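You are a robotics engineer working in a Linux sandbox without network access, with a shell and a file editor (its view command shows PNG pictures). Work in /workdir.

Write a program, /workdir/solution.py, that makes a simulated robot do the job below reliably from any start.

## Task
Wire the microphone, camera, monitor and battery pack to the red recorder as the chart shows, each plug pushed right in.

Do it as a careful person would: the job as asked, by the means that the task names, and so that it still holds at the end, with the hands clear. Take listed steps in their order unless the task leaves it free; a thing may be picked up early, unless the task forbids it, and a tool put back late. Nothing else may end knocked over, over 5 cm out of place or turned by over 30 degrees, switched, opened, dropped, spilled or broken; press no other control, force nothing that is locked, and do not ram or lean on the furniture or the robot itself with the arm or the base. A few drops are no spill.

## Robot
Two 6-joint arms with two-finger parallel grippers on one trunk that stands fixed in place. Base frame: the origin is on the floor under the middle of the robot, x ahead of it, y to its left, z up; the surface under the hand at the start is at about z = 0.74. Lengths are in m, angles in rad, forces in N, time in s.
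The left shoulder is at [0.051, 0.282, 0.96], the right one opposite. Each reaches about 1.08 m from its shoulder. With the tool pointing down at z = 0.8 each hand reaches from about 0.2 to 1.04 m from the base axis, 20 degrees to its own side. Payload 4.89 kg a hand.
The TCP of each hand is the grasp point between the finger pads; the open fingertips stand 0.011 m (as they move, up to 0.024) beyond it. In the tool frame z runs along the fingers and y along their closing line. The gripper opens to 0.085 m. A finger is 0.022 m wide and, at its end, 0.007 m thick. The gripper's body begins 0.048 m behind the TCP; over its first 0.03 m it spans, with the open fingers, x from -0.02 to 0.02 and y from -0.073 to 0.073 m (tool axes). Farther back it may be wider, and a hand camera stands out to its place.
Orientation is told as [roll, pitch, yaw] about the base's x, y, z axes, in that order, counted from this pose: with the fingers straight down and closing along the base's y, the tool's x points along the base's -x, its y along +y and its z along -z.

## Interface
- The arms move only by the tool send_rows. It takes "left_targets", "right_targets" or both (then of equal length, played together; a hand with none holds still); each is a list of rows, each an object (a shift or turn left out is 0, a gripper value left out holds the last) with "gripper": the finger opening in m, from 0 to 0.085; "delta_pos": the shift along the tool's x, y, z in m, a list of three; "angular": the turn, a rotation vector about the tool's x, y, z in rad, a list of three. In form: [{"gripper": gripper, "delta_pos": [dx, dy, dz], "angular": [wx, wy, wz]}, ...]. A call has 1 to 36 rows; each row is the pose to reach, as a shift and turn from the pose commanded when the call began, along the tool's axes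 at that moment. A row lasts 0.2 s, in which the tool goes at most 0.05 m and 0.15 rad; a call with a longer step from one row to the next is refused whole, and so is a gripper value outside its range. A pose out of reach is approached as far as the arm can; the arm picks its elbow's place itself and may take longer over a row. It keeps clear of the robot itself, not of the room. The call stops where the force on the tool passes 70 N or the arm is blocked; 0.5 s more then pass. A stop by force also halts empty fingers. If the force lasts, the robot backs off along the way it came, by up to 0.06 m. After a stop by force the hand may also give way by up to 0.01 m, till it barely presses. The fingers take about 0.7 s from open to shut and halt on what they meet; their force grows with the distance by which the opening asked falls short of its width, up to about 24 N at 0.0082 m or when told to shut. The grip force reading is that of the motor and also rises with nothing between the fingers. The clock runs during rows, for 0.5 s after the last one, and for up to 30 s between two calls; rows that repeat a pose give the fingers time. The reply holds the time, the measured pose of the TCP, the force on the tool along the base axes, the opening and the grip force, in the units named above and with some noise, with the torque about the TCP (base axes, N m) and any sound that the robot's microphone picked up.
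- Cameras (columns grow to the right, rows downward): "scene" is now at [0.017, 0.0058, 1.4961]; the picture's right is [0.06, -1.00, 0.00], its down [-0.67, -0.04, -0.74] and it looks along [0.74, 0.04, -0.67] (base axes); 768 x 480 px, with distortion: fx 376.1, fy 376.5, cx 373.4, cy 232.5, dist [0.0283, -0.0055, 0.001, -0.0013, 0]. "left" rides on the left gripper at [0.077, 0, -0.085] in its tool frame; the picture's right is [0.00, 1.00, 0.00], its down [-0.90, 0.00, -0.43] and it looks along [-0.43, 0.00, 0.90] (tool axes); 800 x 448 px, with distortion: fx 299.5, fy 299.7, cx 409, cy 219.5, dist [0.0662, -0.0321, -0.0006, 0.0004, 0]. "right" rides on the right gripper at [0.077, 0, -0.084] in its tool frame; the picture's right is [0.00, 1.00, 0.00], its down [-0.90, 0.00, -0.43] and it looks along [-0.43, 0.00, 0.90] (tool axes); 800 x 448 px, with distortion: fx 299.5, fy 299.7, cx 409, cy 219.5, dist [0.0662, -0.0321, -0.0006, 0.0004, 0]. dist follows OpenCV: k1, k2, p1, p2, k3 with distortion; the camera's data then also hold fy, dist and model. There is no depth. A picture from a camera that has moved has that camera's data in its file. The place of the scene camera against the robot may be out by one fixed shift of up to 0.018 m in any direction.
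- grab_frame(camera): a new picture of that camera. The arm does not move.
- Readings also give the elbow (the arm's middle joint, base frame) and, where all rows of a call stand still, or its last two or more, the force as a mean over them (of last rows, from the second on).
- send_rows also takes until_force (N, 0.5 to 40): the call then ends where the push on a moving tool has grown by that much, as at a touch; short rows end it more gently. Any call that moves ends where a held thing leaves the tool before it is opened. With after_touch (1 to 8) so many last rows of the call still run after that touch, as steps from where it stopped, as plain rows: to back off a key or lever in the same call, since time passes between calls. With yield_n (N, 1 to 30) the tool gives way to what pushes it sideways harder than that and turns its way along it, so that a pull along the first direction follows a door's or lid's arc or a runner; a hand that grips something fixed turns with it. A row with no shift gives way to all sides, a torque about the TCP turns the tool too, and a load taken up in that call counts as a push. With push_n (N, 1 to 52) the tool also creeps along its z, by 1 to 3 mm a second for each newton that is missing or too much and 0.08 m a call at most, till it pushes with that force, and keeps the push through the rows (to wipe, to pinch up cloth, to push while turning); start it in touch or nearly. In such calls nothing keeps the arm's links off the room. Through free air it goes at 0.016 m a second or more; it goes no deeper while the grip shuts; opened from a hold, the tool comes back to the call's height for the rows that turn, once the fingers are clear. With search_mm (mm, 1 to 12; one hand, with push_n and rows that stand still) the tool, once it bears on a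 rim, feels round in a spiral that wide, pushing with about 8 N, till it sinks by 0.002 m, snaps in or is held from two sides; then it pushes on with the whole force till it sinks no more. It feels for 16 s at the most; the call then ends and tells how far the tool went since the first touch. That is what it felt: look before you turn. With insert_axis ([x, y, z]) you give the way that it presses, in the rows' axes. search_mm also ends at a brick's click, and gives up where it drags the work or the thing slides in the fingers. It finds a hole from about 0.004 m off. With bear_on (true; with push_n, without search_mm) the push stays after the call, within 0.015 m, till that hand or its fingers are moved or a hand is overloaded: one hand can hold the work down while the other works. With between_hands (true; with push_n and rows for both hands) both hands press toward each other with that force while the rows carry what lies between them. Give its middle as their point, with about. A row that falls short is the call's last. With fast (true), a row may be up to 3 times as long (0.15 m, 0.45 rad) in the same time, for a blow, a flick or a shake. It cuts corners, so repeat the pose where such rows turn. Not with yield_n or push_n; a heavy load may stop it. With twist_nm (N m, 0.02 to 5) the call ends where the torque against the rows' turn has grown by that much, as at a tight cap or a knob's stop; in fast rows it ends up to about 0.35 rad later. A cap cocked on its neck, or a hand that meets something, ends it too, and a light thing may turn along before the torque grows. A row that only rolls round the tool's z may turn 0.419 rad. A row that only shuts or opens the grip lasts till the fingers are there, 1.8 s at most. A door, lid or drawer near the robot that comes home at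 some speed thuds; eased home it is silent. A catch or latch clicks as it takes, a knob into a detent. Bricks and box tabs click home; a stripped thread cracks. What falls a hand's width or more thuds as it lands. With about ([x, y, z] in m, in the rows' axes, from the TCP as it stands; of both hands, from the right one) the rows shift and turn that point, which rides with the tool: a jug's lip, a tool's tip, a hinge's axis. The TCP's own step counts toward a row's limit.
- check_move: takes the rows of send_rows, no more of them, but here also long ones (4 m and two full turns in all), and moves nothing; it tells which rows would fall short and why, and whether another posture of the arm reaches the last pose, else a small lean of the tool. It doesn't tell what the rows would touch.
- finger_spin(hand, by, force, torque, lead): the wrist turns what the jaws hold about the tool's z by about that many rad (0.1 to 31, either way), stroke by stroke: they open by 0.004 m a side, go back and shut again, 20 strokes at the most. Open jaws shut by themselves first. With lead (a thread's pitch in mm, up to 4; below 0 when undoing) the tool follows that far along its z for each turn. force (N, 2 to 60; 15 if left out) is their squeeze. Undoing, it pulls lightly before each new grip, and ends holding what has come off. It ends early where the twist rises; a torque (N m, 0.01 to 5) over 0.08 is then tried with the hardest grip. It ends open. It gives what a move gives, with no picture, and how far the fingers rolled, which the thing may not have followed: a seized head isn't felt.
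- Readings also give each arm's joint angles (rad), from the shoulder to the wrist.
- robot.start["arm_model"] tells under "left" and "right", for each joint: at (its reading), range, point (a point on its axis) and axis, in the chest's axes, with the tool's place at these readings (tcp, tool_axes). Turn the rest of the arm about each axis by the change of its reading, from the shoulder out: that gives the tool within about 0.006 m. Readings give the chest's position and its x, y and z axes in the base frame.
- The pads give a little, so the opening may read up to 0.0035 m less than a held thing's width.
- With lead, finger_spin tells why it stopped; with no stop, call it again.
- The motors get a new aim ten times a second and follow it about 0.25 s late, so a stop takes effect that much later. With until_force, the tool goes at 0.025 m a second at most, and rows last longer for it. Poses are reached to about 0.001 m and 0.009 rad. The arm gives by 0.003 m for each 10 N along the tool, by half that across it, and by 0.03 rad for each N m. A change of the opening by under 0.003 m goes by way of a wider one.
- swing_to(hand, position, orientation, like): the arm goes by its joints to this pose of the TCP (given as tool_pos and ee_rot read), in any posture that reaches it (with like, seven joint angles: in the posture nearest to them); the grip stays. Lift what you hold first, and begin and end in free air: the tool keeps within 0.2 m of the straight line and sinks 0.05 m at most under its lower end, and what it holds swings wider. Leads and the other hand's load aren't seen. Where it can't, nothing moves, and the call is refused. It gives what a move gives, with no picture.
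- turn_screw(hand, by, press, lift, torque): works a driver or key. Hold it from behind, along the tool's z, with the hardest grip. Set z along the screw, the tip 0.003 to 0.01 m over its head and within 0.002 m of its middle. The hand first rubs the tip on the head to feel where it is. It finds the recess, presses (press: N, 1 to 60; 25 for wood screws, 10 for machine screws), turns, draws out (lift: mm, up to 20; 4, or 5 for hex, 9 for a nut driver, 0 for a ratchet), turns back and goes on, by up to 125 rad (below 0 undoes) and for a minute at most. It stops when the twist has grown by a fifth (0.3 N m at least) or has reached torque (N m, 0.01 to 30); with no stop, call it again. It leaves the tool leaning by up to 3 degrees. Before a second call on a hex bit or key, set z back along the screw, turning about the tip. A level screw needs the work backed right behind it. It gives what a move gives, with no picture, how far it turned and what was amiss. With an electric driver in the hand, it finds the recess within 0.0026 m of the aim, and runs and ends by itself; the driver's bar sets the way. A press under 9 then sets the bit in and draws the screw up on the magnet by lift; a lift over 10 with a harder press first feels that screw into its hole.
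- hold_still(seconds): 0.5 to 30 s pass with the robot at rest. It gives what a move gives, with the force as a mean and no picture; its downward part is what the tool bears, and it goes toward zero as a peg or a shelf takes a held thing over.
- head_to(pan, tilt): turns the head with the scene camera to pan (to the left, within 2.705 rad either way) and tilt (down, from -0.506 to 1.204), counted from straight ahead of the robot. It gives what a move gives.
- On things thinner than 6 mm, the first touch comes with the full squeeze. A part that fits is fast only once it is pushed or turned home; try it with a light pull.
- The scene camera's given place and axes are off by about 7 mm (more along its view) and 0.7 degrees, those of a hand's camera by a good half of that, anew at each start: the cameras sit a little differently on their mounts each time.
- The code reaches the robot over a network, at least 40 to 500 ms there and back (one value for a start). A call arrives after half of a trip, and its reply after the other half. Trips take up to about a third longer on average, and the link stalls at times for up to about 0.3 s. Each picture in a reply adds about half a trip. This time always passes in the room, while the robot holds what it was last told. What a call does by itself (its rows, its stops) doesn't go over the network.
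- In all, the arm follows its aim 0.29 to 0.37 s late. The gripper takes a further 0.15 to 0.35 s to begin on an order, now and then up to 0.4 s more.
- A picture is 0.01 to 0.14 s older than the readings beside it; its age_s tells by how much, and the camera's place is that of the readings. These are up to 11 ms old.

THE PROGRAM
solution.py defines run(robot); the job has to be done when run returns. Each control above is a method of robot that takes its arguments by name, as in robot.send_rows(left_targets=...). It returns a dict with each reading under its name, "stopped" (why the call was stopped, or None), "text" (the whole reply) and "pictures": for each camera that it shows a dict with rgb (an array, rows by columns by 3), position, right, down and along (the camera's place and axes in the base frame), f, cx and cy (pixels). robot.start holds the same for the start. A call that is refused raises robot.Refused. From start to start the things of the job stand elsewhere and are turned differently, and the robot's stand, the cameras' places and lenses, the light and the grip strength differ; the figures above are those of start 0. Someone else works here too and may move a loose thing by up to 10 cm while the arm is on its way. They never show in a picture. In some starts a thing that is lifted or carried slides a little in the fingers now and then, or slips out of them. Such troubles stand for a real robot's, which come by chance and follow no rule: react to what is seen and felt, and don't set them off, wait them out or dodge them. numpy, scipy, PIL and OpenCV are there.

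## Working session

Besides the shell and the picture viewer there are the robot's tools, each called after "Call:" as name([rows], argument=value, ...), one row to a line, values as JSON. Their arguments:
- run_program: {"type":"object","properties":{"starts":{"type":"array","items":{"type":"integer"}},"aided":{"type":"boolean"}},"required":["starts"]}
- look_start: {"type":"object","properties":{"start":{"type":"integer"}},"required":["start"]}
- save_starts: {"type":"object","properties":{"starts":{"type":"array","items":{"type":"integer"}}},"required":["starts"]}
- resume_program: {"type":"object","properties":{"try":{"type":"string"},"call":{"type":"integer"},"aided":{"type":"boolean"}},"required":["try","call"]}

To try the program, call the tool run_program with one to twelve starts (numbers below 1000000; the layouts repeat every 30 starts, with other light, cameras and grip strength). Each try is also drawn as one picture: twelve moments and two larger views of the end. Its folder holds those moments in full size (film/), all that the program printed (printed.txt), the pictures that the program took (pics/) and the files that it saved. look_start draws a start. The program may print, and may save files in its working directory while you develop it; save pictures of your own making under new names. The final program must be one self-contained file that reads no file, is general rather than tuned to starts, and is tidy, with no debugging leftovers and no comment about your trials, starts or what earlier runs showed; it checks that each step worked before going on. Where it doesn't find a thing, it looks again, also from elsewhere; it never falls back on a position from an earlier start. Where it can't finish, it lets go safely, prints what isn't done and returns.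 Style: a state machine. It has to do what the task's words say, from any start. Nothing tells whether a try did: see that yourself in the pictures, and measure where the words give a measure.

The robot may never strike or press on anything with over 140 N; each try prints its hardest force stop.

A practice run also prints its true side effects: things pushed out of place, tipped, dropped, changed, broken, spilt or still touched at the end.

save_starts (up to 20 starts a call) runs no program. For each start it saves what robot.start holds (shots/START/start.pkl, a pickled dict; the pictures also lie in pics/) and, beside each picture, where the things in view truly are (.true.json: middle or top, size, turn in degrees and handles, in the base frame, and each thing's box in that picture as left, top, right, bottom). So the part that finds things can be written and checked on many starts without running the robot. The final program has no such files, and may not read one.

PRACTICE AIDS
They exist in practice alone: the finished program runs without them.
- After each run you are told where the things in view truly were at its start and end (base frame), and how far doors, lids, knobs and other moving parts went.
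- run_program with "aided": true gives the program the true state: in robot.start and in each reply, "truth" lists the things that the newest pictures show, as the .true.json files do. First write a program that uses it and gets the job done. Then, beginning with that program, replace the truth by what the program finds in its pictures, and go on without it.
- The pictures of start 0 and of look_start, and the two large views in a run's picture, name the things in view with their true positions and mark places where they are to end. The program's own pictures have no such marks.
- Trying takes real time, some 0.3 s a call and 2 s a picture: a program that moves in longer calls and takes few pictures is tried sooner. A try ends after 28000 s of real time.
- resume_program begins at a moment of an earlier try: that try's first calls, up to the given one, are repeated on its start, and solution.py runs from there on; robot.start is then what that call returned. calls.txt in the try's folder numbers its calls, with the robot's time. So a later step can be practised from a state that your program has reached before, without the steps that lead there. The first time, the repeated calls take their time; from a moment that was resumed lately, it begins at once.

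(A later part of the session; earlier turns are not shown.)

```bash
cd /workdir; cat src/a_head.py src/b_arm.py src/c_route.py
```

```text
"""Wire the microphone, camera, monitor and battery pack to the red recorder.

The program surveys the table with both hand cameras, then runs a state machine
that takes one plug at a time: look, plan, grasp, carry, insert, let go, check.
"""
import itertools
from dataclasses import dataclass, field, replace

import cv2
import numpy as np
from scipy import fft
from scipy.ndimage import gaussian_filter
from scipy.optimize import least_squares, minimize
from scipy.spatial import cKDTree
from scipy.spatial.transform import Rotation

HANDS = ("left", "right")
SIDE = {"left": 1.0, "right": -1.0}
OTHER = {"left": "right", "right": "left"}
AHEAD, LEFT, UP = np.eye(3)
TABLE = 0.74


class Trouble(Exception):
    """A step did not go as it should."""


# ------------------------------------------------------------------ the things

@dataclass(frozen=True)
class LeadKind:
    length: float   # of the cable between the plugs
    width: float    # of the plug's body
    tip: float      # length of the metal tip

    @property
    def flat(self):
        return self.width > THICK


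THICK, BODY, RELIEF = 0.013, 0.030, 0.010
LEADS = {
    "blue": LeadKind(0.40, 0.021, 0.009),
    "yellow": LeadKind(0.47, 0.021, 0.009),
    "white": LeadKind(0.41, 0.013, 0.010),
    "red": LeadKind(0.47, 0.013, 0.014),
}


@dataclass(frozen=True)
class Socket:
    device: str
    label: str
    colour: str
    u: float
    v: float

    def __str__(self):
        return f"{self.colour} plug in {self.device} {self.label}"


# The chart's wiring.  The flat plugs go first: the hand must lean along the
# recorder's row of sockets for them, while round ones go in from any side.
WIRING = {
    "blue": (Socket("recorder", "CAMERA", "blue", -0.023, -0.028),
             Socket("camera", "OUT", "blue", 0.0145, 0.010)),
    "yellow": (Socket("recorder", "SCREEN", "yellow", 0.069, -0.028),
               Socket("monitor", "IN", "yellow", 0.0, -0.036)),
    "white": (Socket("recorder", "POWER", "white", 0.023, -0.028),
              Socket("battery", "OUT", "white", 0.0, -0.026)),
    "red": (Socket("recorder", "MIC", "red", -0.069, -0.028),
            Socket("microphone", "OUT", "red", 0.0, -0.036)),
}
SOCKETS = [socket for pair in WIRING.values() for socket in pair]

# Each device in its own axes (u along its labels, v away from its front): the
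# height of the face with the sockets, and boxes (u0, u1, v0, v1, top) round it.
FACE = {"recorder": 0.0455, "camera": 0.0795, "battery": 0.0615,
        "microphone": 0.0275, "monitor": 0.0275}
SOLIDS = {
    "recorder": [(-0.100, 0.100, -0.052, 0.052, 0.046), (-0.085, 0.085, 0.017, 0.039, 0.055)],
    "camera": [(-0.058, 0.058, -0.055, 0.055, 0.008), (-0.045, 0.043, -0.011, 0.050, 0.082),
               (-0.028, 0.028, -0.056, -0.011, 0.072)],
    "battery": [(-0.040, 0.040, -0.052, 0.052, 0.062)],
    "microphone": [(-0.042, 0.042, -0.055, 0.055, 0.028), (-0.020, 0.020, 0.012, 0.052, 0.161)],
    "monitor": [(-0.062, 0.062, -0.055, 0.055, 0.028), (-0.062, 0.062, 0.024, 0.057, 0.055),
                (-0.062, 0.062, 0.031, 0.057, 0.080), (-0.062, 0.062, 0.038, 0.057, 0.110)],
}
CHART_WIDTH, CHART_SLOPE, CHART_DEPTH = 0.42, 0.305, 0.195
CHART_LEAN = np.radians(30)


# -------------------------------------------------------------------- geometry

def unit(v):
    v = np.asarray(v, float)
    return v / np.linalg.norm(v, axis=-1, keepdims=True)


def combinations(*values):
    """Every combination of the values, as one array for each of them."""
    return np.array(list(itertools.product(*values)), float).T


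def turn(axis, angle):
    """Rotation matrices about an axis, for one angle or an array of them."""
    return Rotation.from_rotvec(np.asarray(axis) * np.asarray(angle)[..., None]).as_matrix()


def frame(z, x):
    """Axes with the given z and an x as near as can be to the given one."""
    z = unit(z)
    x = unit(x - z * np.sum(x * z, -1, keepdims=True))
    return np.stack([x, np.cross(z, x), z], -1)


def angle_between(a, b):
    """Angle of the rotation that takes axes a to axes b."""
    return np.arccos(np.clip((np.sum(a * b, (-1, -2)) - 1) / 2, -1, 1))


@dataclass(frozen=True)
class Pose:
    """A place p and axes R; both may be stacks."""
    p: np.ndarray
    R: np.ndarray

    def __getitem__(self, index):
        return Pose(self.p[index], self.R[index])

    def __matmul__(self, other):
        return Pose(self.p + (self.R @ other.p[..., None])[..., 0], self.R @ other.R)

    def inverse(self):
        back = np.swapaxes(self.R, -1, -2)
        return Pose(-(back @ self.p[..., None])[..., 0], back)

    def shifted(self, step):
        p = self.p + step
        return Pose(p, np.broadcast_to(self.R, p.shape + (3,)))

    def points(self, local):
        return self.p[..., None, :] + np.asarray(local) @ np.swapaxes(self.R, -1, -2)

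    def local(self, points):
        return (np.asarray(points) - self.p) @ self.R


def stack(poses):
    return Pose(np.concatenate([np.reshape(pose.p, (-1, 3)) for pose in poses]),
                np.concatenate([np.reshape(pose.R, (-1, 3, 3)) for pose in poses]))


def on_table(x, y, yaw):
    return Pose(np.array([x, y, TABLE]), turn(UP, yaw))


def yaw_of(direction):
    return np.arctan2(direction[..., 1], direction[..., 0])


# ---------------------------------------------------------- the arms as solids

FINGERS_DOWN = np.diag([-1.0, 1.0, -1.0])
ARM_BASE = np.array([0.06, 0.42, 0.96])
UPPER_ARM, FOREARM, WRIST_OFFSET, WRIST_LINK, HAND_LENGTH = 0.425, 0.392, 0.134, 0.1, 0.242
FINGERTIP = 0.0235
ROLL_LIMIT = 2.88


def mirror(hand):
    return np.array([1.0, SIDE[hand], 1.0])


def tilted(hand, p, about_x, about_y, about_z):
    """A tool pose given in degrees for the left hand, mirrored for the right."""
    R = Rotation.from_euler("zxy", [about_z, about_x, about_y], degrees=True).as_matrix()
    m = mirror(hand)
    return Pose(np.asarray(p) * m, R @ FINGERS_DOWN * np.outer(m, m))


class Posture:
    """The arm's links for a stack of tool places and tool directions."""

    def __init__(self, hand, p, z):
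        self.m = mirror(hand)
        z = z * self.m
        wrist = p * self.m - HAND_LENGTH * z - ARM_BASE
        radius = np.maximum(np.hypot(wrist[:, 0], wrist[:, 1]), 0.2)
        swing = yaw_of(wrist) + np.arcsin(WRIST_OFFSET / radius)
        self.out = np.column_stack([np.cos(swing), np.sin(swing), 0 * swing])
        self.across = np.cross(UP, self.out)
        self.z, self.wrist = z, wrist
        self.neutral_x = unit(np.cross(self.across, z))
        self.link = wrist + WRIST_LINK * self.neutral_x
        x, height = np.sum(self.link * self.out, 1), self.link[:, 2]
        self.span = np.hypot(x, height)
        cos_bend = (self.span ** 2 - UPPER_ARM ** 2 - FOREARM ** 2) / (2 * UPPER_ARM * FOREARM)
        bend = np.arccos(np.clip(cos_bend, -1, 1))
        lift = np.arctan2(x, height) - np.arctan2(FOREARM * np.sin(bend),
                                                  UPPER_ARM + FOREARM * np.cos(bend))
        self.elbow = UPPER_ARM * (np.sin(lift)[:, None] * self.out + np.cos(lift)[:, None] * UP)
        # Room, in m, left to the stretched and folded elbow and to the straight wrist.
        self.room = np.minimum.reduce([UPPER_ARM + FOREARM - 0.004 - self.span, self.span - 0.25,
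                                       0.2 * (0.92 - np.abs(np.sum(z * self.across, 1)))])

    def roll_of(self, R):
        x = R[..., 0] * self.m
        return np.arctan2(np.sum(x * np.cross(self.z, self.neutral_x), 1),
                          np.sum(x * self.neutral_x, 1))

    def axes_at(self, roll):
        x = (np.cos(roll)[:, None] * self.neutral_x
             + np.sin(roll)[:, None] * np.cross(self.z, self.neutral_x))
        return frame(self.z * self.m, x * self.m)

    def balls(self):
        """Centres and radii of balls that cover the links up to the wrist."""
        across, link = self.across, self.link
        fore_end = link + 0.127 * across
        balls = [(t * self.elbow - 0.138 * across, 0.065) for t in (0.7, 1.0)]
        balls += [(self.elbow, 0.07)]
        balls += [(self.elbow + t * (fore_end - self.elbow), 0.05) for t in np.linspace(0.2, 1, 7)]
        balls += [(link + t * across, 0.046) for t in (0.15, 0.065, 0.0)]
        balls += [(link + t * self.neutral_x, 0.045) for t in (0.025, -0.05)]
        centres = np.stack([centre for centre, _ in balls], 1)
        return (centres + ARM_BASE) * self.m, np.array([radius for _, radius in balls])


def hand_balls(opening):
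    """Balls (x, y, z, radius) that cover the gripper, in tool axes."""
    half = opening / 2
    finger = [(x, half + y, z, r) for x in (-0.006, 0.006)
              for y, z, r in ((0.003, 0.019, 0.005), (0.005, 0.008, 0.007), (0.006, -0.004, 0.007))]
    finger += [(0, 0.6 * half + 0.018, -0.022, 0.016), (0, 0.4 * half + 0.030, -0.046, 0.019),
               (0, 0.048, -0.070, 0.020)]
    body = [(0, 0, -0.062, 0.026), (0, 0, -0.09, 0.038), (-0.036, 0, -0.102, 0.022)]
    body += [(0, 0, z, 0.043) for z in np.linspace(-0.125, -0.275, 5)]
    camera = [(0.082, 0, -0.100, 0.021), (0.056, 0, -0.114, 0.014)]
    return np.array(finger + [(x, -y, z, r) for x, y, z, r in finger] + body + camera)


FINGER_BALLS = np.r_[0:6, 9:15]


def plug_balls(kind):
    """Balls that cover a plug, in its axes: z toward the tip, y across its width."""
    side = (kind.width - THICK) / 2
    balls = [(0, y, z, 0.0068) for y in {-side, side} for z in (-0.009, 0, 0.009)]
    return np.array(balls + [(0, 0, BODY / 2 + kind.tip - 0.003, 0.003), (0, 0, -0.021, 0.004)])


def placed(pose, balls):
    return np.column_stack([pose.points(balls[:, :3]), balls[:, 3]])


def arm_balls(hand, poses, tool):
    """Centres and radii of the balls on tool and arm, and the room left to the joints."""
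    posture = Posture(hand, poses.p, poses.R[..., 2])
    centres, radii = posture.balls()
    room = np.minimum(posture.room, 0.1 * (ROLL_LIMIT - np.abs(posture.roll_of(poses.R))))
    return (np.concatenate([poses.points(tool[:, :3]), centres], 1),
            np.concatenate([tool[:, 3], radii]), room)


# ------------------------------------------------------- obstacles and routes

ROW_SHIFT, ROW_TURN = 0.045, 0.14


def box(pose, low, high):
    low, high = np.array(low, float), np.array(high, float)
    return Pose(pose.points([(low + high) / 2])[0], pose.R), (high - low) / 2


def box_distance(solid, points):
    pose, half = solid
    beyond = np.abs(pose.local(points)) - half
    x, y, z = np.moveaxis(beyond, -1, 0)
    return np.sqrt(np.maximum(beyond, 0) ** 2 @ np.ones(3)) + np.minimum(np.maximum(np.maximum(x, y), z), 0)


def device_boxes(name, pose):
    return [box(pose, (u0, v0, 0), (u1, v1, top)) for u0, u1, v0, v1, top in SOLIDS[name]]


def chart_panel(chart):
    """Axes on the chart's face, at its foot: x to the right, y up the slope, z outward."""
    return chart @ Pose(np.zeros(3), turn(AHEAD, np.pi / 2 - CHART_LEAN))


def chart_boxes(chart):
    half = CHART_WIDTH / 2
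    return [box(chart_panel(chart), (-half, 0, -0.06), (half, CHART_SLOPE, 0)),
            box(chart, (-half, 0.11, 0), (half, CHART_DEPTH, 0.19))]


class Obstacles:
    """Hard boxes and balls, and places on cables, which give way."""

    def __init__(self, boxes, balls=(), cables=()):
        self.boxes, self.balls = boxes, np.reshape(balls, (-1, 4))
        self.ball_tree, self.cable_tree = cKDTree(self.balls[:, :3]), cKDTree(np.reshape(cables, (-1, 3)))

    def clearance(self, centres, radii):
        """Least distance of each set of balls to anything hard."""
        distance, nearest = self.ball_tree.query(centres, distance_upper_bound=0.22)
        gap = distance - np.append(self.balls[:, 3], 0)[nearest]
        for solid in self.boxes:
            gap = np.minimum(gap, box_distance(solid, centres))
        return (gap - radii).min(-1)

    def cable_clearance(self, centres, radii):
        return (self.cable_tree.query(centres, eps=0.05, distance_upper_bound=0.09)[0] - radii).min(-1)


def to_coordinates(hand, pose):
    """Place, lean from the vertical and wrist roll: straight lines in these suit the arm."""
    one = stack([pose])
    z = pose.R[:, 2]
    lean = z[:2] * np.arccos(np.clip(-z[2], -1, 1)) / max(np.hypot(*z[:2]), 1e-9)
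    return np.r_[pose.p, lean, Posture(hand, one.p, one.R[..., 2]).roll_of(one.R)]


def from_coordinates(hand, c):
    lean = np.hypot(c[:, 3], c[:, 4])
    z = np.column_stack([c[:, 3:5] * np.sinc(lean / np.pi)[:, None], -np.cos(lean)])
    return Pose(c[:, :3], Posture(hand, c[:, :3], z).axes_at(c[:, 5]))


def along_corners(corners, steps):
    t = np.linspace(0, 1, steps, endpoint=False)[:, None]
    legs = corners[..., :-1, None, :] + t * np.diff(corners, axis=-2)[..., None, :]
    return np.concatenate([legs.reshape(*corners.shape[:-2], -1, 6), corners[..., -1:, :]], -2)


def rows_between(poses):
    """The share of a row that each step of a path takes."""
    return np.maximum(np.linalg.norm(np.diff(poses.p, axis=-2), axis=-1) / ROW_SHIFT,
                      angle_between(poses.R[..., 1:, :, :], poses.R[..., :-1, :, :]) / ROW_TURN)


def find_route(hand, start, goal, tool, obstacles, tether=None):
    """A dense path of tool poses that is short and keeps well clear, or None.

    A tether (place, length) keeps the fingertips within a cable's length of a place.
    """
    a, b = to_coordinates(hand, start), to_coordinates(hand, goal)

    def judge(vias, steps):
        ends = np.broadcast_to(a, (len(vias), 1, 6)), np.broadcast_to(b, (len(vias), 1, 6))
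        c = along_corners(np.concatenate([ends[0], vias, ends[1]], 1), steps)
        poses = from_coordinates(hand, c.reshape(-1, 6))
        centres, radii, room = arm_balls(hand, poses, tool)
        gap = obstacles.clearance(centres, radii)
        pain = 30 * np.exp(np.minimum(-gap / 0.009, 8)) + 30 * np.exp(np.minimum(-room / 0.002, 8))
        pain += 8 * np.exp(np.minimum(-obstacles.cable_clearance(centres, radii) / 0.015, 1))
        if tether:
            tips = poses.p + FINGERTIP * poses.R[..., 2]
            pain += 3000 * np.maximum(np.linalg.norm(tips - tether[0], axis=1) - tether[1], 0)
        shape = c.shape[:2]
        poses = Pose(poses.p.reshape(*shape, 3), poses.R.reshape(*shape, 3, 3))
        pain = pain.reshape(shape)
        cost = np.sum(rows_between(poses) * (1 + np.maximum(pain[:, 1:], pain[:, :-1])), 1)
        return cost, gap.reshape(shape), room.reshape(shape), poses

    rng = np.random.default_rng(0)
    straight = a + np.array([[0.25], [0.75]]) * (b - a)
    for rise in (0.04, 0.12, 0.2):
        middle = straight + [-rise / 3, 0, rise, 0, 0, 0]
        spread = np.tile(np.array([0.5, 0.5, 0.7, 2, 2, 1]) * rise + 0.2 * np.abs(b - a), (2, 1))
        best = straight
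        for _ in range(5):
            vias = np.concatenate([[best], middle + spread * rng.standard_normal((50, 2, 6))])
            elite = vias[np.argsort(judge(vias, 9)[0])[:8]]
            best, middle, spread = elite[0], elite.mean(0), 0.3 * spread + 0.8 * elite.std(0)
        _, gap, room, poses = (value[0] for value in judge(best[None], 60))
        if (gap.min() >= min(0.004, gap[0] - 0.001, gap[-1] - 0.001)
                and room.min() >= min(0, room[0] - 0.001)):
            return poses
    return None


def straight_path(*corners):
    """A dense path through poses, straight from each to the next."""
    t = np.linspace(0, 1, 41)
    legs = []
    for a, b in zip(corners, corners[1:]):
        rotation = Rotation.from_matrix(a.R.T @ b.R).as_rotvec()
        legs.append(Pose(a.p + t[:, None] * (b.p - a.p), a.R @ turn(rotation, t)))
    return stack(legs)
```

```bash
cd /workdir; cat src/d_view.py src/e1_devices.py src/e2_room.py
```

```text
# --------------------------------------------------------------------- pictures

# Outline of one finger in tool axes: its distance from the middle, as a share of
# half the opening plus a constant, and its place along the tool.
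FINGER_OUTLINE = np.array([(1, -0.0005, 0.026), (1, 0.0090, 0.026), (1, 0.0160, 0.012),
                           (1, 0.0200, -0.016), (0.7, 0.045, -0.030), (0, 0.085, -0.068),
                           (0, 0.0, -0.068), (0, 0.0, -0.048), (1, -0.0005, -0.030)])


def blur(image, sigma):
    return cv2.GaussianBlur(image, (0, 0), sigma)


def ramp(value, low, high):
    return np.clip((value - low) / (high - low), 0, 1)


def tint(rgb, colour):
    """A measure that is higher on a thing of this colour than round it, by about 1."""
    r, g, b = cv2.split(rgb)
    if colour == "red":
        return (r - g - np.abs(g - b)) / (r + 25) / 0.27
    if colour == "blue":
        return (b - np.maximum(r, g)) / (b + 25) / 0.22
    if colour == "yellow":
        return (g - b - np.abs(r - g)) / (g + 60) / 0.22
    return np.log(np.minimum(np.minimum(r, g), b) + 10) / 0.2


def lay(image, homography, shape, interpolation):
    """An image's values on a grid, and each cell's depth before the camera."""
    a, b, c = np.float32(homography[2])
    i, j = (np.arange(n, dtype=np.float32) for n in shape)
    return (cv2.warpPerspective(image, homography, shape, flags=interpolation | cv2.WARP_INVERSE_MAP),
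            a * i + (b * j + c)[:, None])


class View:
    """A hand camera's picture, undistorted, with the robot's own parts masked."""

    def __init__(self, hand, picture, tool, opening, arms):
        self.hand, self.tool, self.opening, self.arms = hand, tool, opening, arms
        self.K = np.array([[picture["f"], 0, picture["cx"] - 0.5],
                           [0, picture["fy"], picture["cy"] - 0.5], [0, 0, 1]])
        self.size = picture["rgb"].shape[1::-1]
        maps = cv2.initUndistortRectifyMap(self.K, np.array(picture["dist"], float), None, self.K,
                                           self.size, cv2.CV_32FC1)
        self.raw = cv2.remap(np.asarray(picture["rgb"], np.uint8), *maps, cv2.INTER_CUBIC)
        self.inside = ((np.minimum(*maps) > 2) & (maps[0] < self.size[0] - 3)
                       & (maps[1] < self.size[1] - 3))
        axes = np.column_stack([picture["right"], picture["down"], picture["along"]])
        self.nominal = self.camera = Pose(np.array(picture["position"], float), axes)
        self.rgb = np.float32(self.raw)
        self.mask_robot()

    def calibrate(self, mount):
        self.camera, self.rgb = mount.corrected(self), self.raw / np.float32(mount.balance)
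        self.mask_robot()
        return self

    def project(self, points):
        q = self.camera.local(points) @ self.K.T
        return q[..., :2] / np.maximum(q[..., 2:], 1e-3), q[..., 2]

    def rays(self, step):
        """Unit directions through the middles of blocks of step by step pixels."""
        u, v = np.meshgrid(*(np.arange(0, n, step) + (step - 1) / 2 for n in self.size))
        return unit(np.dstack([u, v, np.ones_like(u)]) @ (self.camera.R @ np.linalg.inv(self.K)).T)

    def mask_robot(self):
        offsets, radii = self.arms[:, :3] - self.camera.p, self.arms[:, 3] + 0.006
        reach = np.sqrt(np.maximum(np.sum(offsets ** 2, 1) - radii ** 2, 1e-4))
        hit = (self.rays(8) @ offsets.T > reach).any(-1).astype(np.uint8)
        hit = cv2.resize(hit, self.size, interpolation=cv2.INTER_NEAREST)
        share, constant, z = FINGER_OUTLINE.T
        for side, x in itertools.product((-1, 1), (-0.011, 0, 0.011)):
            outline = np.column_stack([x + 0 * z, side * (share * self.opening / 2 + constant), z])
            cv2.fillPoly(hit, [np.int32(self.project(self.tool.points(outline))[0].round())], 1)
        self.clear = self.inside & (hit == 0)

    def table_colour(self):
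        rays = self.rays(4)
        spots = self.camera.p + rays * (TABLE - self.camera.p[2]) / np.minimum(rays[..., 2:], -1e-3)
        near = np.linalg.norm(spots - [0.85, -0.03, TABLE], axis=-1) < 0.3
        colours = self.raw[::4, ::4][near & self.clear[::4, ::4]].astype(float)
        colours = colours[(colours.min(1) > 0.6 * colours.max(1)) & (colours.max(1) < 250)]
        return colours[colours.sum(1) > np.median(colours.sum(1))]

    def homography(self, plane, pitch):
        """The matrix that takes a grid in a plane's x and y to pixels, times their depth."""
        return self.K @ self.camera.R.T @ np.column_stack([pitch * plane.R[:, :2],
                                                           plane.p - self.camera.p])

    def on_plane(self, image, plane, pitch, shape):
        """The image laid on a grid in a plane, and how well each cell is seen."""
        homography = self.homography(plane, pitch)
        laid, depth = lay(image, homography, shape, cv2.INTER_LINEAR)
        seen, _ = lay(np.float32(self.clear), homography, shape, cv2.INTER_LINEAR)
        height = max(plane.local(self.camera.p)[2], 1e-6)
        blurring = np.maximum(depth, 1e-3) ** 3 / height / (self.K[0, 0] * 0.001) ** 2
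        return laid, np.float32((seen > 0.99) * (depth > 0.02) / (0.5 + blurring) ** 2)


# ------------------------------------------------------------------ calibration

@dataclass
class Mount:
    """How a hand's camera really sits, and its colour cast."""
    shift: np.ndarray
    twist: np.ndarray
    offset: np.ndarray
    balance: np.ndarray = field(default_factory=lambda: np.ones(3))

    def corrected(self, view):
        return Pose(view.nominal.p + view.tool.R @ self.shift + self.offset,
                    view.nominal.R @ Rotation.from_rotvec(self.twist).as_matrix())


class Matches:
    """Features that were recognised in two views."""

    def __init__(self, views):
        self.views = views
        sift = cv2.SIFT_create(1500, contrastThreshold=0.02, enable_precise_upscale=True)
        rays, looks = [], []
        for view in views:
            grey = cv2.createCLAHE(2.0, (8, 4)).apply(cv2.cvtColor(view.raw, cv2.COLOR_RGB2GRAY))
            points, look = sift.detectAndCompute(grey, view.clear.astype(np.uint8))
            rays.append(np.array([(*point.pt, 1) for point in points]) @ np.linalg.inv(view.K).T)
            looks.append(np.sqrt(look / look.sum(1, keepdims=True)))
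        found = [(i, j, rays[i][best.queryIdx], rays[j][best.trainIdx])
                 for i, j in itertools.combinations(range(len(views)), 2)
                 for best, second in cv2.BFMatcher().knnMatch(looks[i], looks[j], k=2)
                 if best.distance < 0.75 * second.distance]
        self.i, self.j, self.a, self.b = (np.array(column) for column in zip(*found))

    def intersect(self, cameras):
        """Each feature's place, and by how many pixels its two rays miss each other."""
        first, second = cameras[self.i], cameras[self.j]
        a, b = (first.R @ self.a[..., None])[..., 0], (second.R @ self.b[..., None])[..., 0]
        base, normal = second.p - first.p, np.cross(a, b)
        slopes = np.hstack([(np.cross(b, base)[:, None] @ first.R)[:, 0, :2],
                            (np.cross(base, a)[:, None] @ second.R)[:, 0, :2]])
        miss = self.views[0].K[0, 0] * np.sum(normal * base, 1) / np.linalg.norm(slopes, axis=1)
        depth = np.sum(np.cross(base, b) * normal, 1) / np.sum(normal ** 2, 1)
        places = first.p + depth[:, None] * a
        return np.where((depth > 0.15)[:, None], places, np.nan), miss


def find_mounts(views):
    """Calibrate both cameras so that the views agree; also gives the features' places."""
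    matches = Matches(views)
    spread = np.repeat([0.005, 0.01, 0.005, 0.01, 0.002], 3)

    def mounts(x):
        return {"left": Mount(x[0:3], x[3:6], -x[12:] / 2),
                "right": Mount(x[6:9], x[9:12], x[12:] / 2)}

    def intersect(x):
        return matches.intersect(stack([mounts(x)[view.hand].corrected(view) for view in views]))

    x = np.zeros(15)
    for tolerance in (12, 3, 1.2):
        places, miss = intersect(x)
        good = (np.abs(miss) < tolerance) & (places[:, 2] > -0.2) & (places[:, 2] < TABLE + 0.23)
        if good.sum() < 80:
            raise Trouble("the survey pictures have too little in common")
        x = least_squares(lambda x: np.r_[intersect(x)[1][good], 0.3 * x / spread], x,
                          loss="soft_l1", f_scale=0.3, x_scale=spread).x
    result = mounts(x)
    for hand, mount in result.items():
        colours = np.concatenate([view.table_colour() for view in views if view.hand == hand])
        mount.balance = np.median(colours / colours.mean(1, keepdims=True), 0)
    places, miss = intersect(x)
    return result, places[good & (np.abs(miss) < 0.7)]


# ---------------------------------------------------------- finding the devices

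# Each face as patches (u0, u1, v0, v1 in mm, shade): first its outline, then its
# labels and other marks.  The sockets are added from the wiring.
PATCHES = {
    "recorder": [(-100, 100, -52, 52, 0), (-44, 44, 16, 41, -0.8), (-39, 40, 25, 32, 0.3),
                 (-78, -60, -9, -2, 0.7), (-40, -5, -8.5, -2.5, 0.7), (8, 39, -8.5, -2.5, 0.7),
                 (52, 87, -8.5, -2.5, 0.7)],
    "camera": [(-45, 44.5, -11, 52, 0), (5, 23, 28.5, 35.5, 0.9), (-35, -25, 32, 42, 0.3)],
    "battery": [(-40, 40, -52, 52, 0), (-9, 9, -7, 0, 0.7), (-20, 20, 26, 34, 0.7)],
    "microphone": [(-42, 42, -55, 55, 0), (-9, 9, -17, -10, 0.9)],
    "monitor": [(-62, 62, -55, 25, 0), (-5, 5, -17, -9, 0.9)],
}
PAINT = {"recorder": "red", "battery": "blue"}


def face_features(logs, pitch):
    """Small light and dark marks, and the direction of edges, in layers of log colour."""
    grey = sum(logs) / len(logs)
    sharp = max(0.0008 / pitch, 0.5)
    marks = np.tanh((blur(grey, sharp) - blur(grey, 0.005 / pitch)) / 0.2)
    xx = yy = xy = 0
    for layer in logs:
        gx, gy = (cv2.Sobel(blur(layer, sharp), -1, *d, scale=0.001 / pitch / 8)
                  for d in ((1, 0), (0, 1)))
        xx, yy, xy = xx + gx * gx, yy + gy * gy, xy + gx * gy
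    strength = xx + yy + len(logs) * 0.04 ** 2
    return [marks, (xx - yy) / strength, 2 * xy / strength]


def face_drawing(name, pitch, cells):
    """A device's face on a grid round its middle, and how far inside it each cell lies."""
    patches = list(PATCHES[name])
    for socket in SOCKETS:
        if socket.device == name:
            u, v = 1000 * socket.u, 1000 * socket.v
            a, b = {"red": (1.7, 1.7), "white": (2.7, 2.7)}.get(socket.colour, (2.3, 6.8))
            patches += [(u - a - 1.5, u + a + 1.5, v - b - 1.5, v + b + 1.5, 0.4),
                        (u - a, u + a, v - b, v + b, -0.8)]
    v, u = 1000 * pitch * (np.indices((2 * cells + 1,) * 2) - cells)
    depths = [np.min([u - u0, u1 - u, v - v0, v1 - v], 0) for u0, u1, v0, v1, _ in patches]
    shade = np.full(u.shape, 0.7)
    for depth, patch in zip(depths, patches):
        shade += (patch[-1] - shade) * ramp(depth, -600 * pitch, 600 * pitch)
    return np.float32(np.dstack([shade, depths[0]]))


def face_pattern(drawing, angle, pitch):
    """The features and the paint that a face shows when it is turned by an angle."""
    size = drawing.shape[:2]
    matrix = cv2.getRotationMatrix2D((size[0] // 2,) * 2, -np.degrees(angle), 1)
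    shade, depth = cv2.split(cv2.warpAffine(drawing, matrix, size, flags=cv2.INTER_CUBIC,
                                            borderMode=cv2.BORDER_REPLICATE))
    marks, *edges = face_features([shade], pitch)
    pattern = np.float32([2 * marks * ramp(depth, 6, 10), *edges, 0.1 * (depth > 0)])
    return pattern / np.sum(pattern ** 2)


def match_device(views, name, guess, reach, turns, pitch):
    """The best pose within a reach (u, v) of a guess, and how well it fits, from 0 to about 1."""
    cells = int((np.abs(PATCHES[name][0]).max() * 0.00115 + 0.025) / pitch)
    steps = np.int32(np.array(reach) / pitch)
    shape = [fft.next_fast_len(int(2 * (n + cells) + 1), real=True) for n in steps]
    plane = guess @ Pose(np.r_[-pitch * (steps + cells), FACE[name]], np.eye(3))
    total, weights = 0, 1e-3
    for view in views:
        laid, weight = view.on_plane(view.rgb, plane, pitch, shape)
        weight = cv2.erode(weight, np.ones((int(0.004 / pitch) * 2 + 1,) * 2))
        if weight.any():
            paint = (ramp(tint(laid, PAINT[name]), 0.3, 1.2) if name in PAINT
                     else ramp(-laid[..., 1], -110, -70))
            features = np.float32([*face_features(cv2.split(np.log(laid + 8)), pitch), paint])
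            total, weights = total + weight * features, weights + weight
    if not np.ndim(total):
        return guess, 0.0
    seen, drawing, scores = fft.rfft2(total / weights), face_drawing(name, pitch, cells), []
    for angle in turns:
        pattern = fft.rfft2(face_pattern(drawing, angle, pitch), shape[::-1])
        match = fft.irfft2(np.sum(seen * pattern.conj(), 0), shape[::-1])
        scores.append(match[:2 * steps[1] + 1, :2 * steps[0] + 1])
    k, j, i = peak(np.array(scores))
    step = Pose(np.r_[pitch * ([i, j] - steps), 0], turn(UP, np.interp(k, range(len(turns)), turns)))
    return guess @ step, float(np.max(scores))


def peak(scores):
    """Where an array is highest, to a fraction of a cell."""
    best = np.array(np.unravel_index(np.argmax(scores), scores.shape))
    place = best.astype(float)
    for axis, step in enumerate(np.eye(scores.ndim, dtype=int)):
        if 0 < best[axis] < scores.shape[axis] - 1:
            a, b, c = (scores[tuple(best + k * step)] for k in (-1, 0, 1))
            place[axis] += (c - a) / (2 * (2 * b - a - c) + 1e-12)
    return place


def find_device(views, name, guess, reach, swing):
    """Search coarsely within a reach and a swing of a guess, then settle the pose finely."""
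    pose, _ = match_device(views, name, guess, reach, np.arange(-swing, swing + 0.01, 0.05), 0.002)
    return match_device(views, name, pose, (0.005, 0.005), np.linspace(-0.06, 0.06, 9), 0.0006)


def locate(views, name, guess, reach):
    pose, fit = find_device(views, name, guess, reach, 0.9)
    if fit < DEVICE_FIT:
        raise Trouble(f"the {name} was not found")
    return pose


# ------------------------------------------------------- the chart and the room

def find_chart(views, features, recorder):
    """The middle of the chart's foot, from the print on its leaning face."""
    offset = features - recorder.p
    x, y, z = features[(offset[:, 2] > 0.04) & (offset[:, 0] > 0.15)
                       & (np.abs(offset[:, 1]) < 0.26)].T
    if len(x) < 30:
        raise Trouble("the chart was not seen")
    foot = x - (z - TABLE) * np.tan(CHART_LEAN)
    middle, slope = least_squares(lambda c: c[0] + c[1] * y - foot, [np.median(foot), 0],
                                  loss="cauchy", f_scale=0.002).x
    chart = on_table(middle, 0, -np.pi / 2 - np.arctan(slope))
    # Its light edges give its place sideways.
    strip = chart_panel(chart) @ Pose(np.array([-0.4, 0.02, 0]), np.eye(3))
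    steps, weights = 0, 1e-3
    for view in views:
        laid, weight = view.on_plane(tint(view.rgb, "white"), strip, 0.001, (800, 60))
        weight = np.minimum(weight[:, 6:], weight[:, :-6])
        steps += np.sum(weight * np.tanh(laid[:, 6:] - laid[:, :-6]), 0)
        weights += weight.sum(0)
    steps, width = steps / weights, round(1000 * CHART_WIDTH)
    edge = 0.001 * np.argmax(gaussian_filter(steps[:-width] - steps[width:], 2)) - 0.397
    return chart.shifted(chart.R[:, 0] * (edge + CHART_WIDTH / 2))


@dataclass
class Room:
    """Where the solid things stand."""
    chart: Pose
    devices: dict

    def solids(self):
        """Boxes by name; the walls and the neighbouring work are placed by the chart."""
        bench = on_table(*self.chart.p[:2], 0)
        boxes = {name: device_boxes(name, pose) for name, pose in self.devices.items()}
        boxes["chart"] = chart_boxes(self.chart)
        boxes["walls"] = [box(bench, (0.19, -1, -1), (1, 1, 1)), box(bench, (-1, -1, -1), (1, -0.565, 1))]
        boxes["neighbours"] = [box(bench, (-0.05, 0.46, 0), (1, 1, 0.27)),
                               box(bench, (-0.36, 0.46, 0), (1, 1, 0.04))]
        boxes["table"] = [box(bench, (-0.37, -1, -0.1), (1, 1, 0))]
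        return boxes

    def boxes(self, without=()):
        return [solid for name, solids in self.solids().items() if name not in without
                for solid in solids]

    def mouth(self, socket):
        """The middle of a socket's opening, with the device's axes."""
        return self.devices[socket.device] @ Pose(
            np.array([socket.u, socket.v, FACE[socket.device]]), np.eye(3))

    def seated(self, socket):
        """The pose of a plug that is pushed right into a socket."""
        mouth = self.mouth(socket)
        return Pose(mouth.p + BODY / 2 * UP, frame(-UP, mouth.R[:, 0]))
```

```bash
cd /workdir; cat src/e3_leads.py src/f_robot.py
```

```text
# ------------------------------------------------------------ finding the leads

# Things against which a lead of a colour cannot be told apart.
CAMOUFLAGE = {"red": ("recorder", "chart", "neighbours"), "blue": ("battery", "chart", "neighbours"),
              "yellow": ("chart", "neighbours"), "white": ("chart", "neighbours")}
VOXEL = 0.003
PLUG_FIT = {"red": 0.52, "blue": 0.52, "yellow": 0.52, "white": 0.62}


def ray_lengths(origin, rays, solids):
    """How far each ray goes before it meets one of the boxes."""
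    lengths = np.full(rays.shape[:-1], 9.0)
    for pose, half in solids:
        start, inverse = pose.local(origin), 1 / (rays @ pose.R + 1e-9)
        middle, spread = -start * inverse, half * np.abs(inverse)
        enter, leave = (middle - spread).max(-1), (middle + spread).min(-1)
        lengths = np.where((enter < leave) & (enter > 0), np.minimum(lengths, enter), lengths)
    return lengths


def surround(view, rays):
    """The white tint that is left where all light things as narrow as a plug are taken away."""
    depth = (view.camera.p[2] - TABLE) / np.maximum(-rays[..., 2], 0.1) * (rays @ view.camera.R[:, 2])
    width = cv2.resize(np.float32(0.02 * view.K[0, 0] / np.maximum(depth, 0.05)), view.size)
    brightest = blur(np.maximum.reduce(cv2.split(view.rgb)), 1.0)
    brightest = around = cv2.morphologyEx(brightest, cv2.MORPH_CLOSE, np.ones((7, 7)))
    for least, size in ((0, 13), (13, 19), (19, 27), (27, 39), (39, 55)):
        opened = cv2.morphologyEx(brightest, cv2.MORPH_OPEN, np.ones((size, size)))
        around = np.where(width > least, opened, around)
    return tint(cv2.merge([around] * 3), "white")


class Sight:
    """What one view tells about the leads, given where the solid things stand."""

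    def __init__(self, view, room):
        def enlarged(image):
            return cv2.resize(cv2.erode(np.float32(image), np.ones((2, 2))), view.size,
                              interpolation=cv2.INTER_NEAREST)

        self.view, rays = view, view.rays(4)
        lengths = {name: ray_lengths(view.camera.p, rays, solids)
                   for name, solids in room.solids().items()}
        free = np.minimum.reduce(list(lengths.values()))
        self.depth = enlarged(free * (rays @ view.camera.R[:, 2]) + 0.01) * view.clear
        self.tints, self.plain, votes = {}, {}, []
        for colour in LEADS:
            backdrop = np.minimum.reduce([lengths[name] for name in CAMOUFLAGE[colour]])
            self.plain[colour] = self.depth * enlarged((backdrop > free) | (free == 9))
            self.tints[colour] = share = tint(view.rgb, colour)
            share = (ramp(share - surround(view, rays), 0.2, 0.75) if colour == "white"
                     else ramp(share, 0.3, 1.1))
            votes.append(np.uint8((self.plain[colour] > 0) * (1 + 20 * share)))
        # One layer a colour: 0 where the view cannot tell, else from 1 (no) to 21 (yes).
        self.votes = cv2.merge(votes)

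    def sample(self, colour, points):
        """A colour's tint at points in space, and whether the view can tell it there."""
        pixels, depth = self.view.project(points)
        pixels = np.float32(pixels).reshape(-1, points.shape[-2], 2)
        values = cv2.remap(self.tints[colour], pixels, None, cv2.INTER_LINEAR)
        free = cv2.remap(self.plain[colour], pixels, None, cv2.INTER_NEAREST)
        return values.reshape(depth.shape), (depth > 0.03) & (depth < free.reshape(depth.shape))


def find_cables(sights, room):
    """For each colour, the places (x, y, z, agreement) where the views agree on a lead."""
    corner, shape, places = room.chart.p + [-0.39, -0.54, 0.002], (180, 335), []
    for layer in range(75):
        plane = Pose(corner + layer * VOXEL * UP, np.eye(3))
        votes, voters = np.zeros((2, *shape[::-1], len(LEADS)), np.uint8)
        for sight in sights:
            homography = sight.view.homography(plane, VOXEL)
            vote, _ = lay(sight.votes, homography, shape, cv2.INTER_NEAREST)
            free, depth = lay(sight.depth, homography, shape, cv2.INTER_NEAREST)
            vote = cv2.copyTo(vote, np.uint8((depth > 0.03) & (depth < free)))
            votes += vote
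            voters += vote > 0
        agreement = (votes - voters) / np.float32(20) / np.maximum(voters, 3)
        j, i, colour = np.nonzero(agreement > 0.5)
        places.append(np.column_stack([plane.p + VOXEL * np.column_stack([i, j, 0 * i]),
                                       agreement[j, i, colour], colour]))
    places = np.concatenate(places)
    places = places[Obstacles(room.boxes(["table"])).clearance(places[:, None, :3], 0) > 0.002]
    return {colour: places[places[:, 4] == k, :4] for k, colour in enumerate(LEADS)}


def outline(kind, plugs, eye):
    """Points on the outlines of plugs as seen from an eye, outward directions, and lengths."""
    view = unit((plugs.inverse() @ Pose(eye, np.eye(3))).p)[:, None, :]
    rounding = 0.004
    body = np.array([THICK / 2 - rounding, kind.width / 2 - rounding, BODY / 2])
    steps = {0: (-1, 1), 1: (-1, 0, 1) if kind.flat else (-1, 1), 2: (-0.84, -0.42, 0, 0.42, 0.84)}
    edges = [(axis, side, step, 1) for axis in range(3) for side in (-1, 1) for step in steps[axis]]
    edges += [(2, side, step, 0) for side in (-1, 1) for step in (-1.25, -1.55, -1.85)]
    axis, side, step, on_body = np.array(edges).T[..., None]
    along = np.eye(3)[np.int32(axis[:, 0])]
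    normal = side * np.cross(view, along)
    share = np.linalg.norm(normal, axis=-1, keepdims=True) + 1e-9
    normal = normal / share
    points = along * step * body + (1 - along) * np.tanh(30 * normal) * body * on_body
    points += normal * [1, 1, 0] * np.where(on_body, rounding, 0.003)
    turned = np.swapaxes(plugs.R, 1, 2)
    return plugs.p[:, None] + points @ turned, normal @ turned, share[..., 0]


def outline_fit(sights, colour, plugs, reach):
    """How well the plugs' outlines show in the views (0 to 1), and in how many views."""
    total = weights = views = 0
    for sight in sights:
        points, normals, lengths = outline(LEADS[colour], plugs, sight.view.camera.p)
        inner, inner_seen = sight.sample(colour, points - reach * normals)
        outer, outer_seen = sight.sample(colour, points + reach * normals)
        seen = lengths * inner_seen * outer_seen / lengths.sum(1, keepdims=True)
        nearness = 1 / np.linalg.norm(plugs.p - sight.view.camera.p, axis=1)
        total = total + nearness * np.sum(seen * np.tanh(inner - outer), 1)
        weights = weights + nearness * (0.7 * seen.sum(1) + 0.3 * (seen.sum(1) > 0))
        views = views + seen.sum(1)
    return total / (weights + 1), views


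def lowest_point(kind, plugs):
    return plugs.p[..., 2] - np.abs(plugs.R[..., 2, :]) @ [THICK / 2, kind.width / 2, BODY / 2]


def improve(score, poses, spread, sizes):
    """The best pose near the given ones, by drawing ever closer round the best so far.

    The spread is in the poses' own axes: three shifts and three turns.
    """
    rng = np.random.default_rng(0)
    for size in sizes:
        best = poses[np.argsort(-score(poses, size))[:8]]
        steps = size * np.array(spread) * rng.standard_normal((160, 6)) * (rng.random((160, 6)) < 0.6)
        steps = Pose(steps[:, :3], Rotation.from_rotvec(steps[:, 3:]).as_matrix())
        poses = stack([best, best[np.arange(160) % len(best.p)] @ steps])
    return poses[np.argmax(score(poses, size))]


def settle_plug(sights, colour, place):
    """Fit a loose plug near a place to the views; it most likely lies flat on the table."""
    kind = LEADS[colour]

    def score(plugs, size):
        height = lowest_point(kind, plugs) - TABLE
        tilt = np.hypot(plugs.R[:, 2, 2], plugs.R[:, 2, 1] * plugs.R[:, 2, 0])
        doubt = np.tanh(tilt / 0.15) + np.tanh(np.maximum(height, 0) / 0.003)
        return (outline_fit(sights, colour, plugs, 0.0012 + 0.002 * size)[0]
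                - (0.08 if colour == "white" else 0.03) * doubt + 30 * np.minimum(height, 0))

    yaw, pitch, roll, slide = combinations(np.radians(range(0, 360, 15)), (-1, -0.5, 0, 0.5, 1),
                                           (0, np.pi / 2)[:1 + kind.flat], (-0.003, 0.003))
    R = turn(UP, yaw) @ turn(LEFT, pitch) @ frame(AHEAD, UP) @ turn(UP, roll)
    raised = Pose(place + slide[:, None] * R[..., 2], R)
    lying = raised[pitch == 0]
    lying = lying.shifted(np.outer(TABLE - lowest_point(kind, lying), UP))
    spread = (0.003, 0.003, 0.003, 0.15, 0.15, 0.3 * kind.flat)
    rough = improve(score, stack([raised, lying]), spread, (1, 0.8, 0.6, 0.5))
    slide, flip = combinations(np.arange(-0.012, 0.0121, 0.002), (0, np.pi))
    either_way = rough @ Pose(np.outer(slide, UP), turn(AHEAD, flip))
    return improve(score, either_way, spread, np.geomspace(0.6, 0.1, 9))


def find_plugs(sights, colour, places, wanted):
    """The loose plugs of a lead: where it is thickest, and the views show a plug's outline."""
    places, found = places[places[:, 2] < TABLE + 0.13], []
    tree = cKDTree(places[:, :3])
    bulk = np.array([np.sum(places[near, 3] ** 3)
                     for near in tree.query_ball_point(places[:, :3], 0.0095)])
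    for _ in range(20):
        if sum(margin > 0.1 for margin, _ in found) >= wanted or bulk.max(initial=0) < 5:
            break
        place = places[np.argmax(bulk), :3]
        near = [sight for sight in sights if sight.sample(colour, place[None])[1][0]]
        plug = settle_plug(near, colour, place)
        (fit,), (count,) = outline_fit(near, colour, stack([plug]), 0.0018)
        margin = fit - PLUG_FIT[colour] - 0.1 * max(2.5 - count, 0)
        rivals = [other for other in found if np.linalg.norm(other[1].p - plug.p) < 0.013]
        if margin > max((other[0] for other in rivals), default=0):
            found = [other for other in found if not any(other is rival for rival in rivals)]
            found.append((margin, plug))
        if margin > 0.1:
            bulk[tree.query_ball_point(plug.p, 0.022)] = 0
        bulk[tree.query_ball_point(place, 0.016)] = 0
    return [plug for _, plug in sorted(found, key=lambda other: -other[0])[:wanted]]


def refit_plug(sight, colour, plug):
    """A plug's pose by a close view, at the height it had, or None if it is not there."""
    def score(plugs, size):
        return outline_fit([sight], colour, plugs, 0.001 + 0.002 * size)[0]

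    rng = np.random.default_rng(0)
    best = plug
    for size in np.geomspace(1, 0.1, 8):
        x, y, yaw = size * np.array([[0.003], [0.003], [0.08]]) * rng.standard_normal((3, 200))
        plugs = stack([best, Pose(best.p + np.column_stack([x, y, 0 * x]), turn(UP, yaw) @ best.R)])
        best = plugs[np.argmax(score(plugs, size))]
    (fit,), (count,) = outline_fit([sight], colour, stack([best]), 0.0018)
    if count < 0.35:
        return plug
    return best if fit > 0.35 else None


# -------------------------------------------------------------------- the robot

class Arms:
    """Moves the hands along paths in the base frame and keeps the newest readings."""

    def __init__(self, robot):
        self.robot = robot
        self.reading = robot.start

    def pose(self, hand):
        R = Rotation.from_euler("xyz", self.reading[f"{hand}_ee_rot"]).as_matrix() @ FINGERS_DOWN
        return Pose(np.array(self.reading[f"{hand}_tool_pos"], float), R)

    def opening(self, hand):
        return self.reading[f"{hand}_gripper_width"]

    def force(self, hand):
        return np.array(self.reading.get(f"{hand}_mean force", self.reading[f"{hand}_ft_force"]))

    def send(self, rows, **options):
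        targets = {f"{hand}_targets": hand_rows for hand, hand_rows in rows.items()}
        try:
            self.reading = self.robot.send_rows(**targets, **options)
        except self.robot.Refused as refusal:
            raise Trouble(f"a move was refused: {refusal}") from refusal
        return self.reading["stopped"]

    def rows_to(self, hand, poses, opening):
        steps = self.pose(hand).inverse() @ poses
        rows = [{"delta_pos": p.tolist(), "angular": w.tolist()}
                for p, w in zip(steps.p, Rotation.from_matrix(steps.R).as_rotvec())]
        return rows if opening is None else [dict(row, gripper=opening) for row in rows]

    def follow(self, paths, opening=None, pace=1.0, settle=0, **options):
        """Play dense paths, one a hand; returns why the move stopped, or None."""
        progress = {hand: np.r_[0, np.cumsum(rows_between(path))] for hand, path in paths.items()}
        count = max(1, int(np.ceil(max(s[-1] for s in progress.values()) / pace / 0.93)))
        shares = np.minimum(np.arange(1, count + settle + 1) / count, 1)
        for part in np.array_split(shares, int(np.ceil(len(shares) / 36))):
            poses = {hand: path_at(path, progress[hand], part) for hand, path in paths.items()}
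            stopped = self.send({hand: self.rows_to(hand, poses[hand], opening) for hand in paths},
                                **options)
            if stopped:
                return stopped
        for hand, path in paths.items():
            if np.linalg.norm(self.pose(hand).p - path.p[-1]) > 0.015:
                return f"the {hand} hand fell short"
        return None

    def line(self, hand, *goals, **options):
        return self.follow({hand: straight_path(self.pose(hand), *goals)}, **options)

    def line_exactly(self, hand, goal, **options):
        """A straight move, followed up until the readings agree with the goal."""
        stopped = self.line(hand, goal, settle=1, **options)
        for _ in range(2):
            if stopped or np.linalg.norm(self.pose(hand).p - goal.p) < 0.0008:
                break
            stopped = self.line(hand, goal, settle=1)
        return stopped

    def grip(self, hand, opening):
        self.send({hand: [{"gripper": opening}]})
        return self.opening(hand)

    def rest(self, hand, rows=3):
        """Stand still for a moment and give the mean force on the tool."""
        self.send({hand: [{}] * rows})
        return self.force(hand)


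def path_at(path, progress, shares):
    index = np.interp(shares * progress[-1], progress + 1e-9 * np.arange(len(progress)),
                      np.arange(len(progress)))
    index[shares >= 1] = len(progress) - 1
    low = np.minimum(index.astype(int), len(progress) - 2)
    t = index - low
    a, b = path[low], path[low + 1]
    rotation = Rotation.from_matrix(np.swapaxes(a.R, 1, 2) @ b.R).as_rotvec()
    return Pose(a.p + t[:, None] * (b.p - a.p), a.R @ turn(rotation, t))
```

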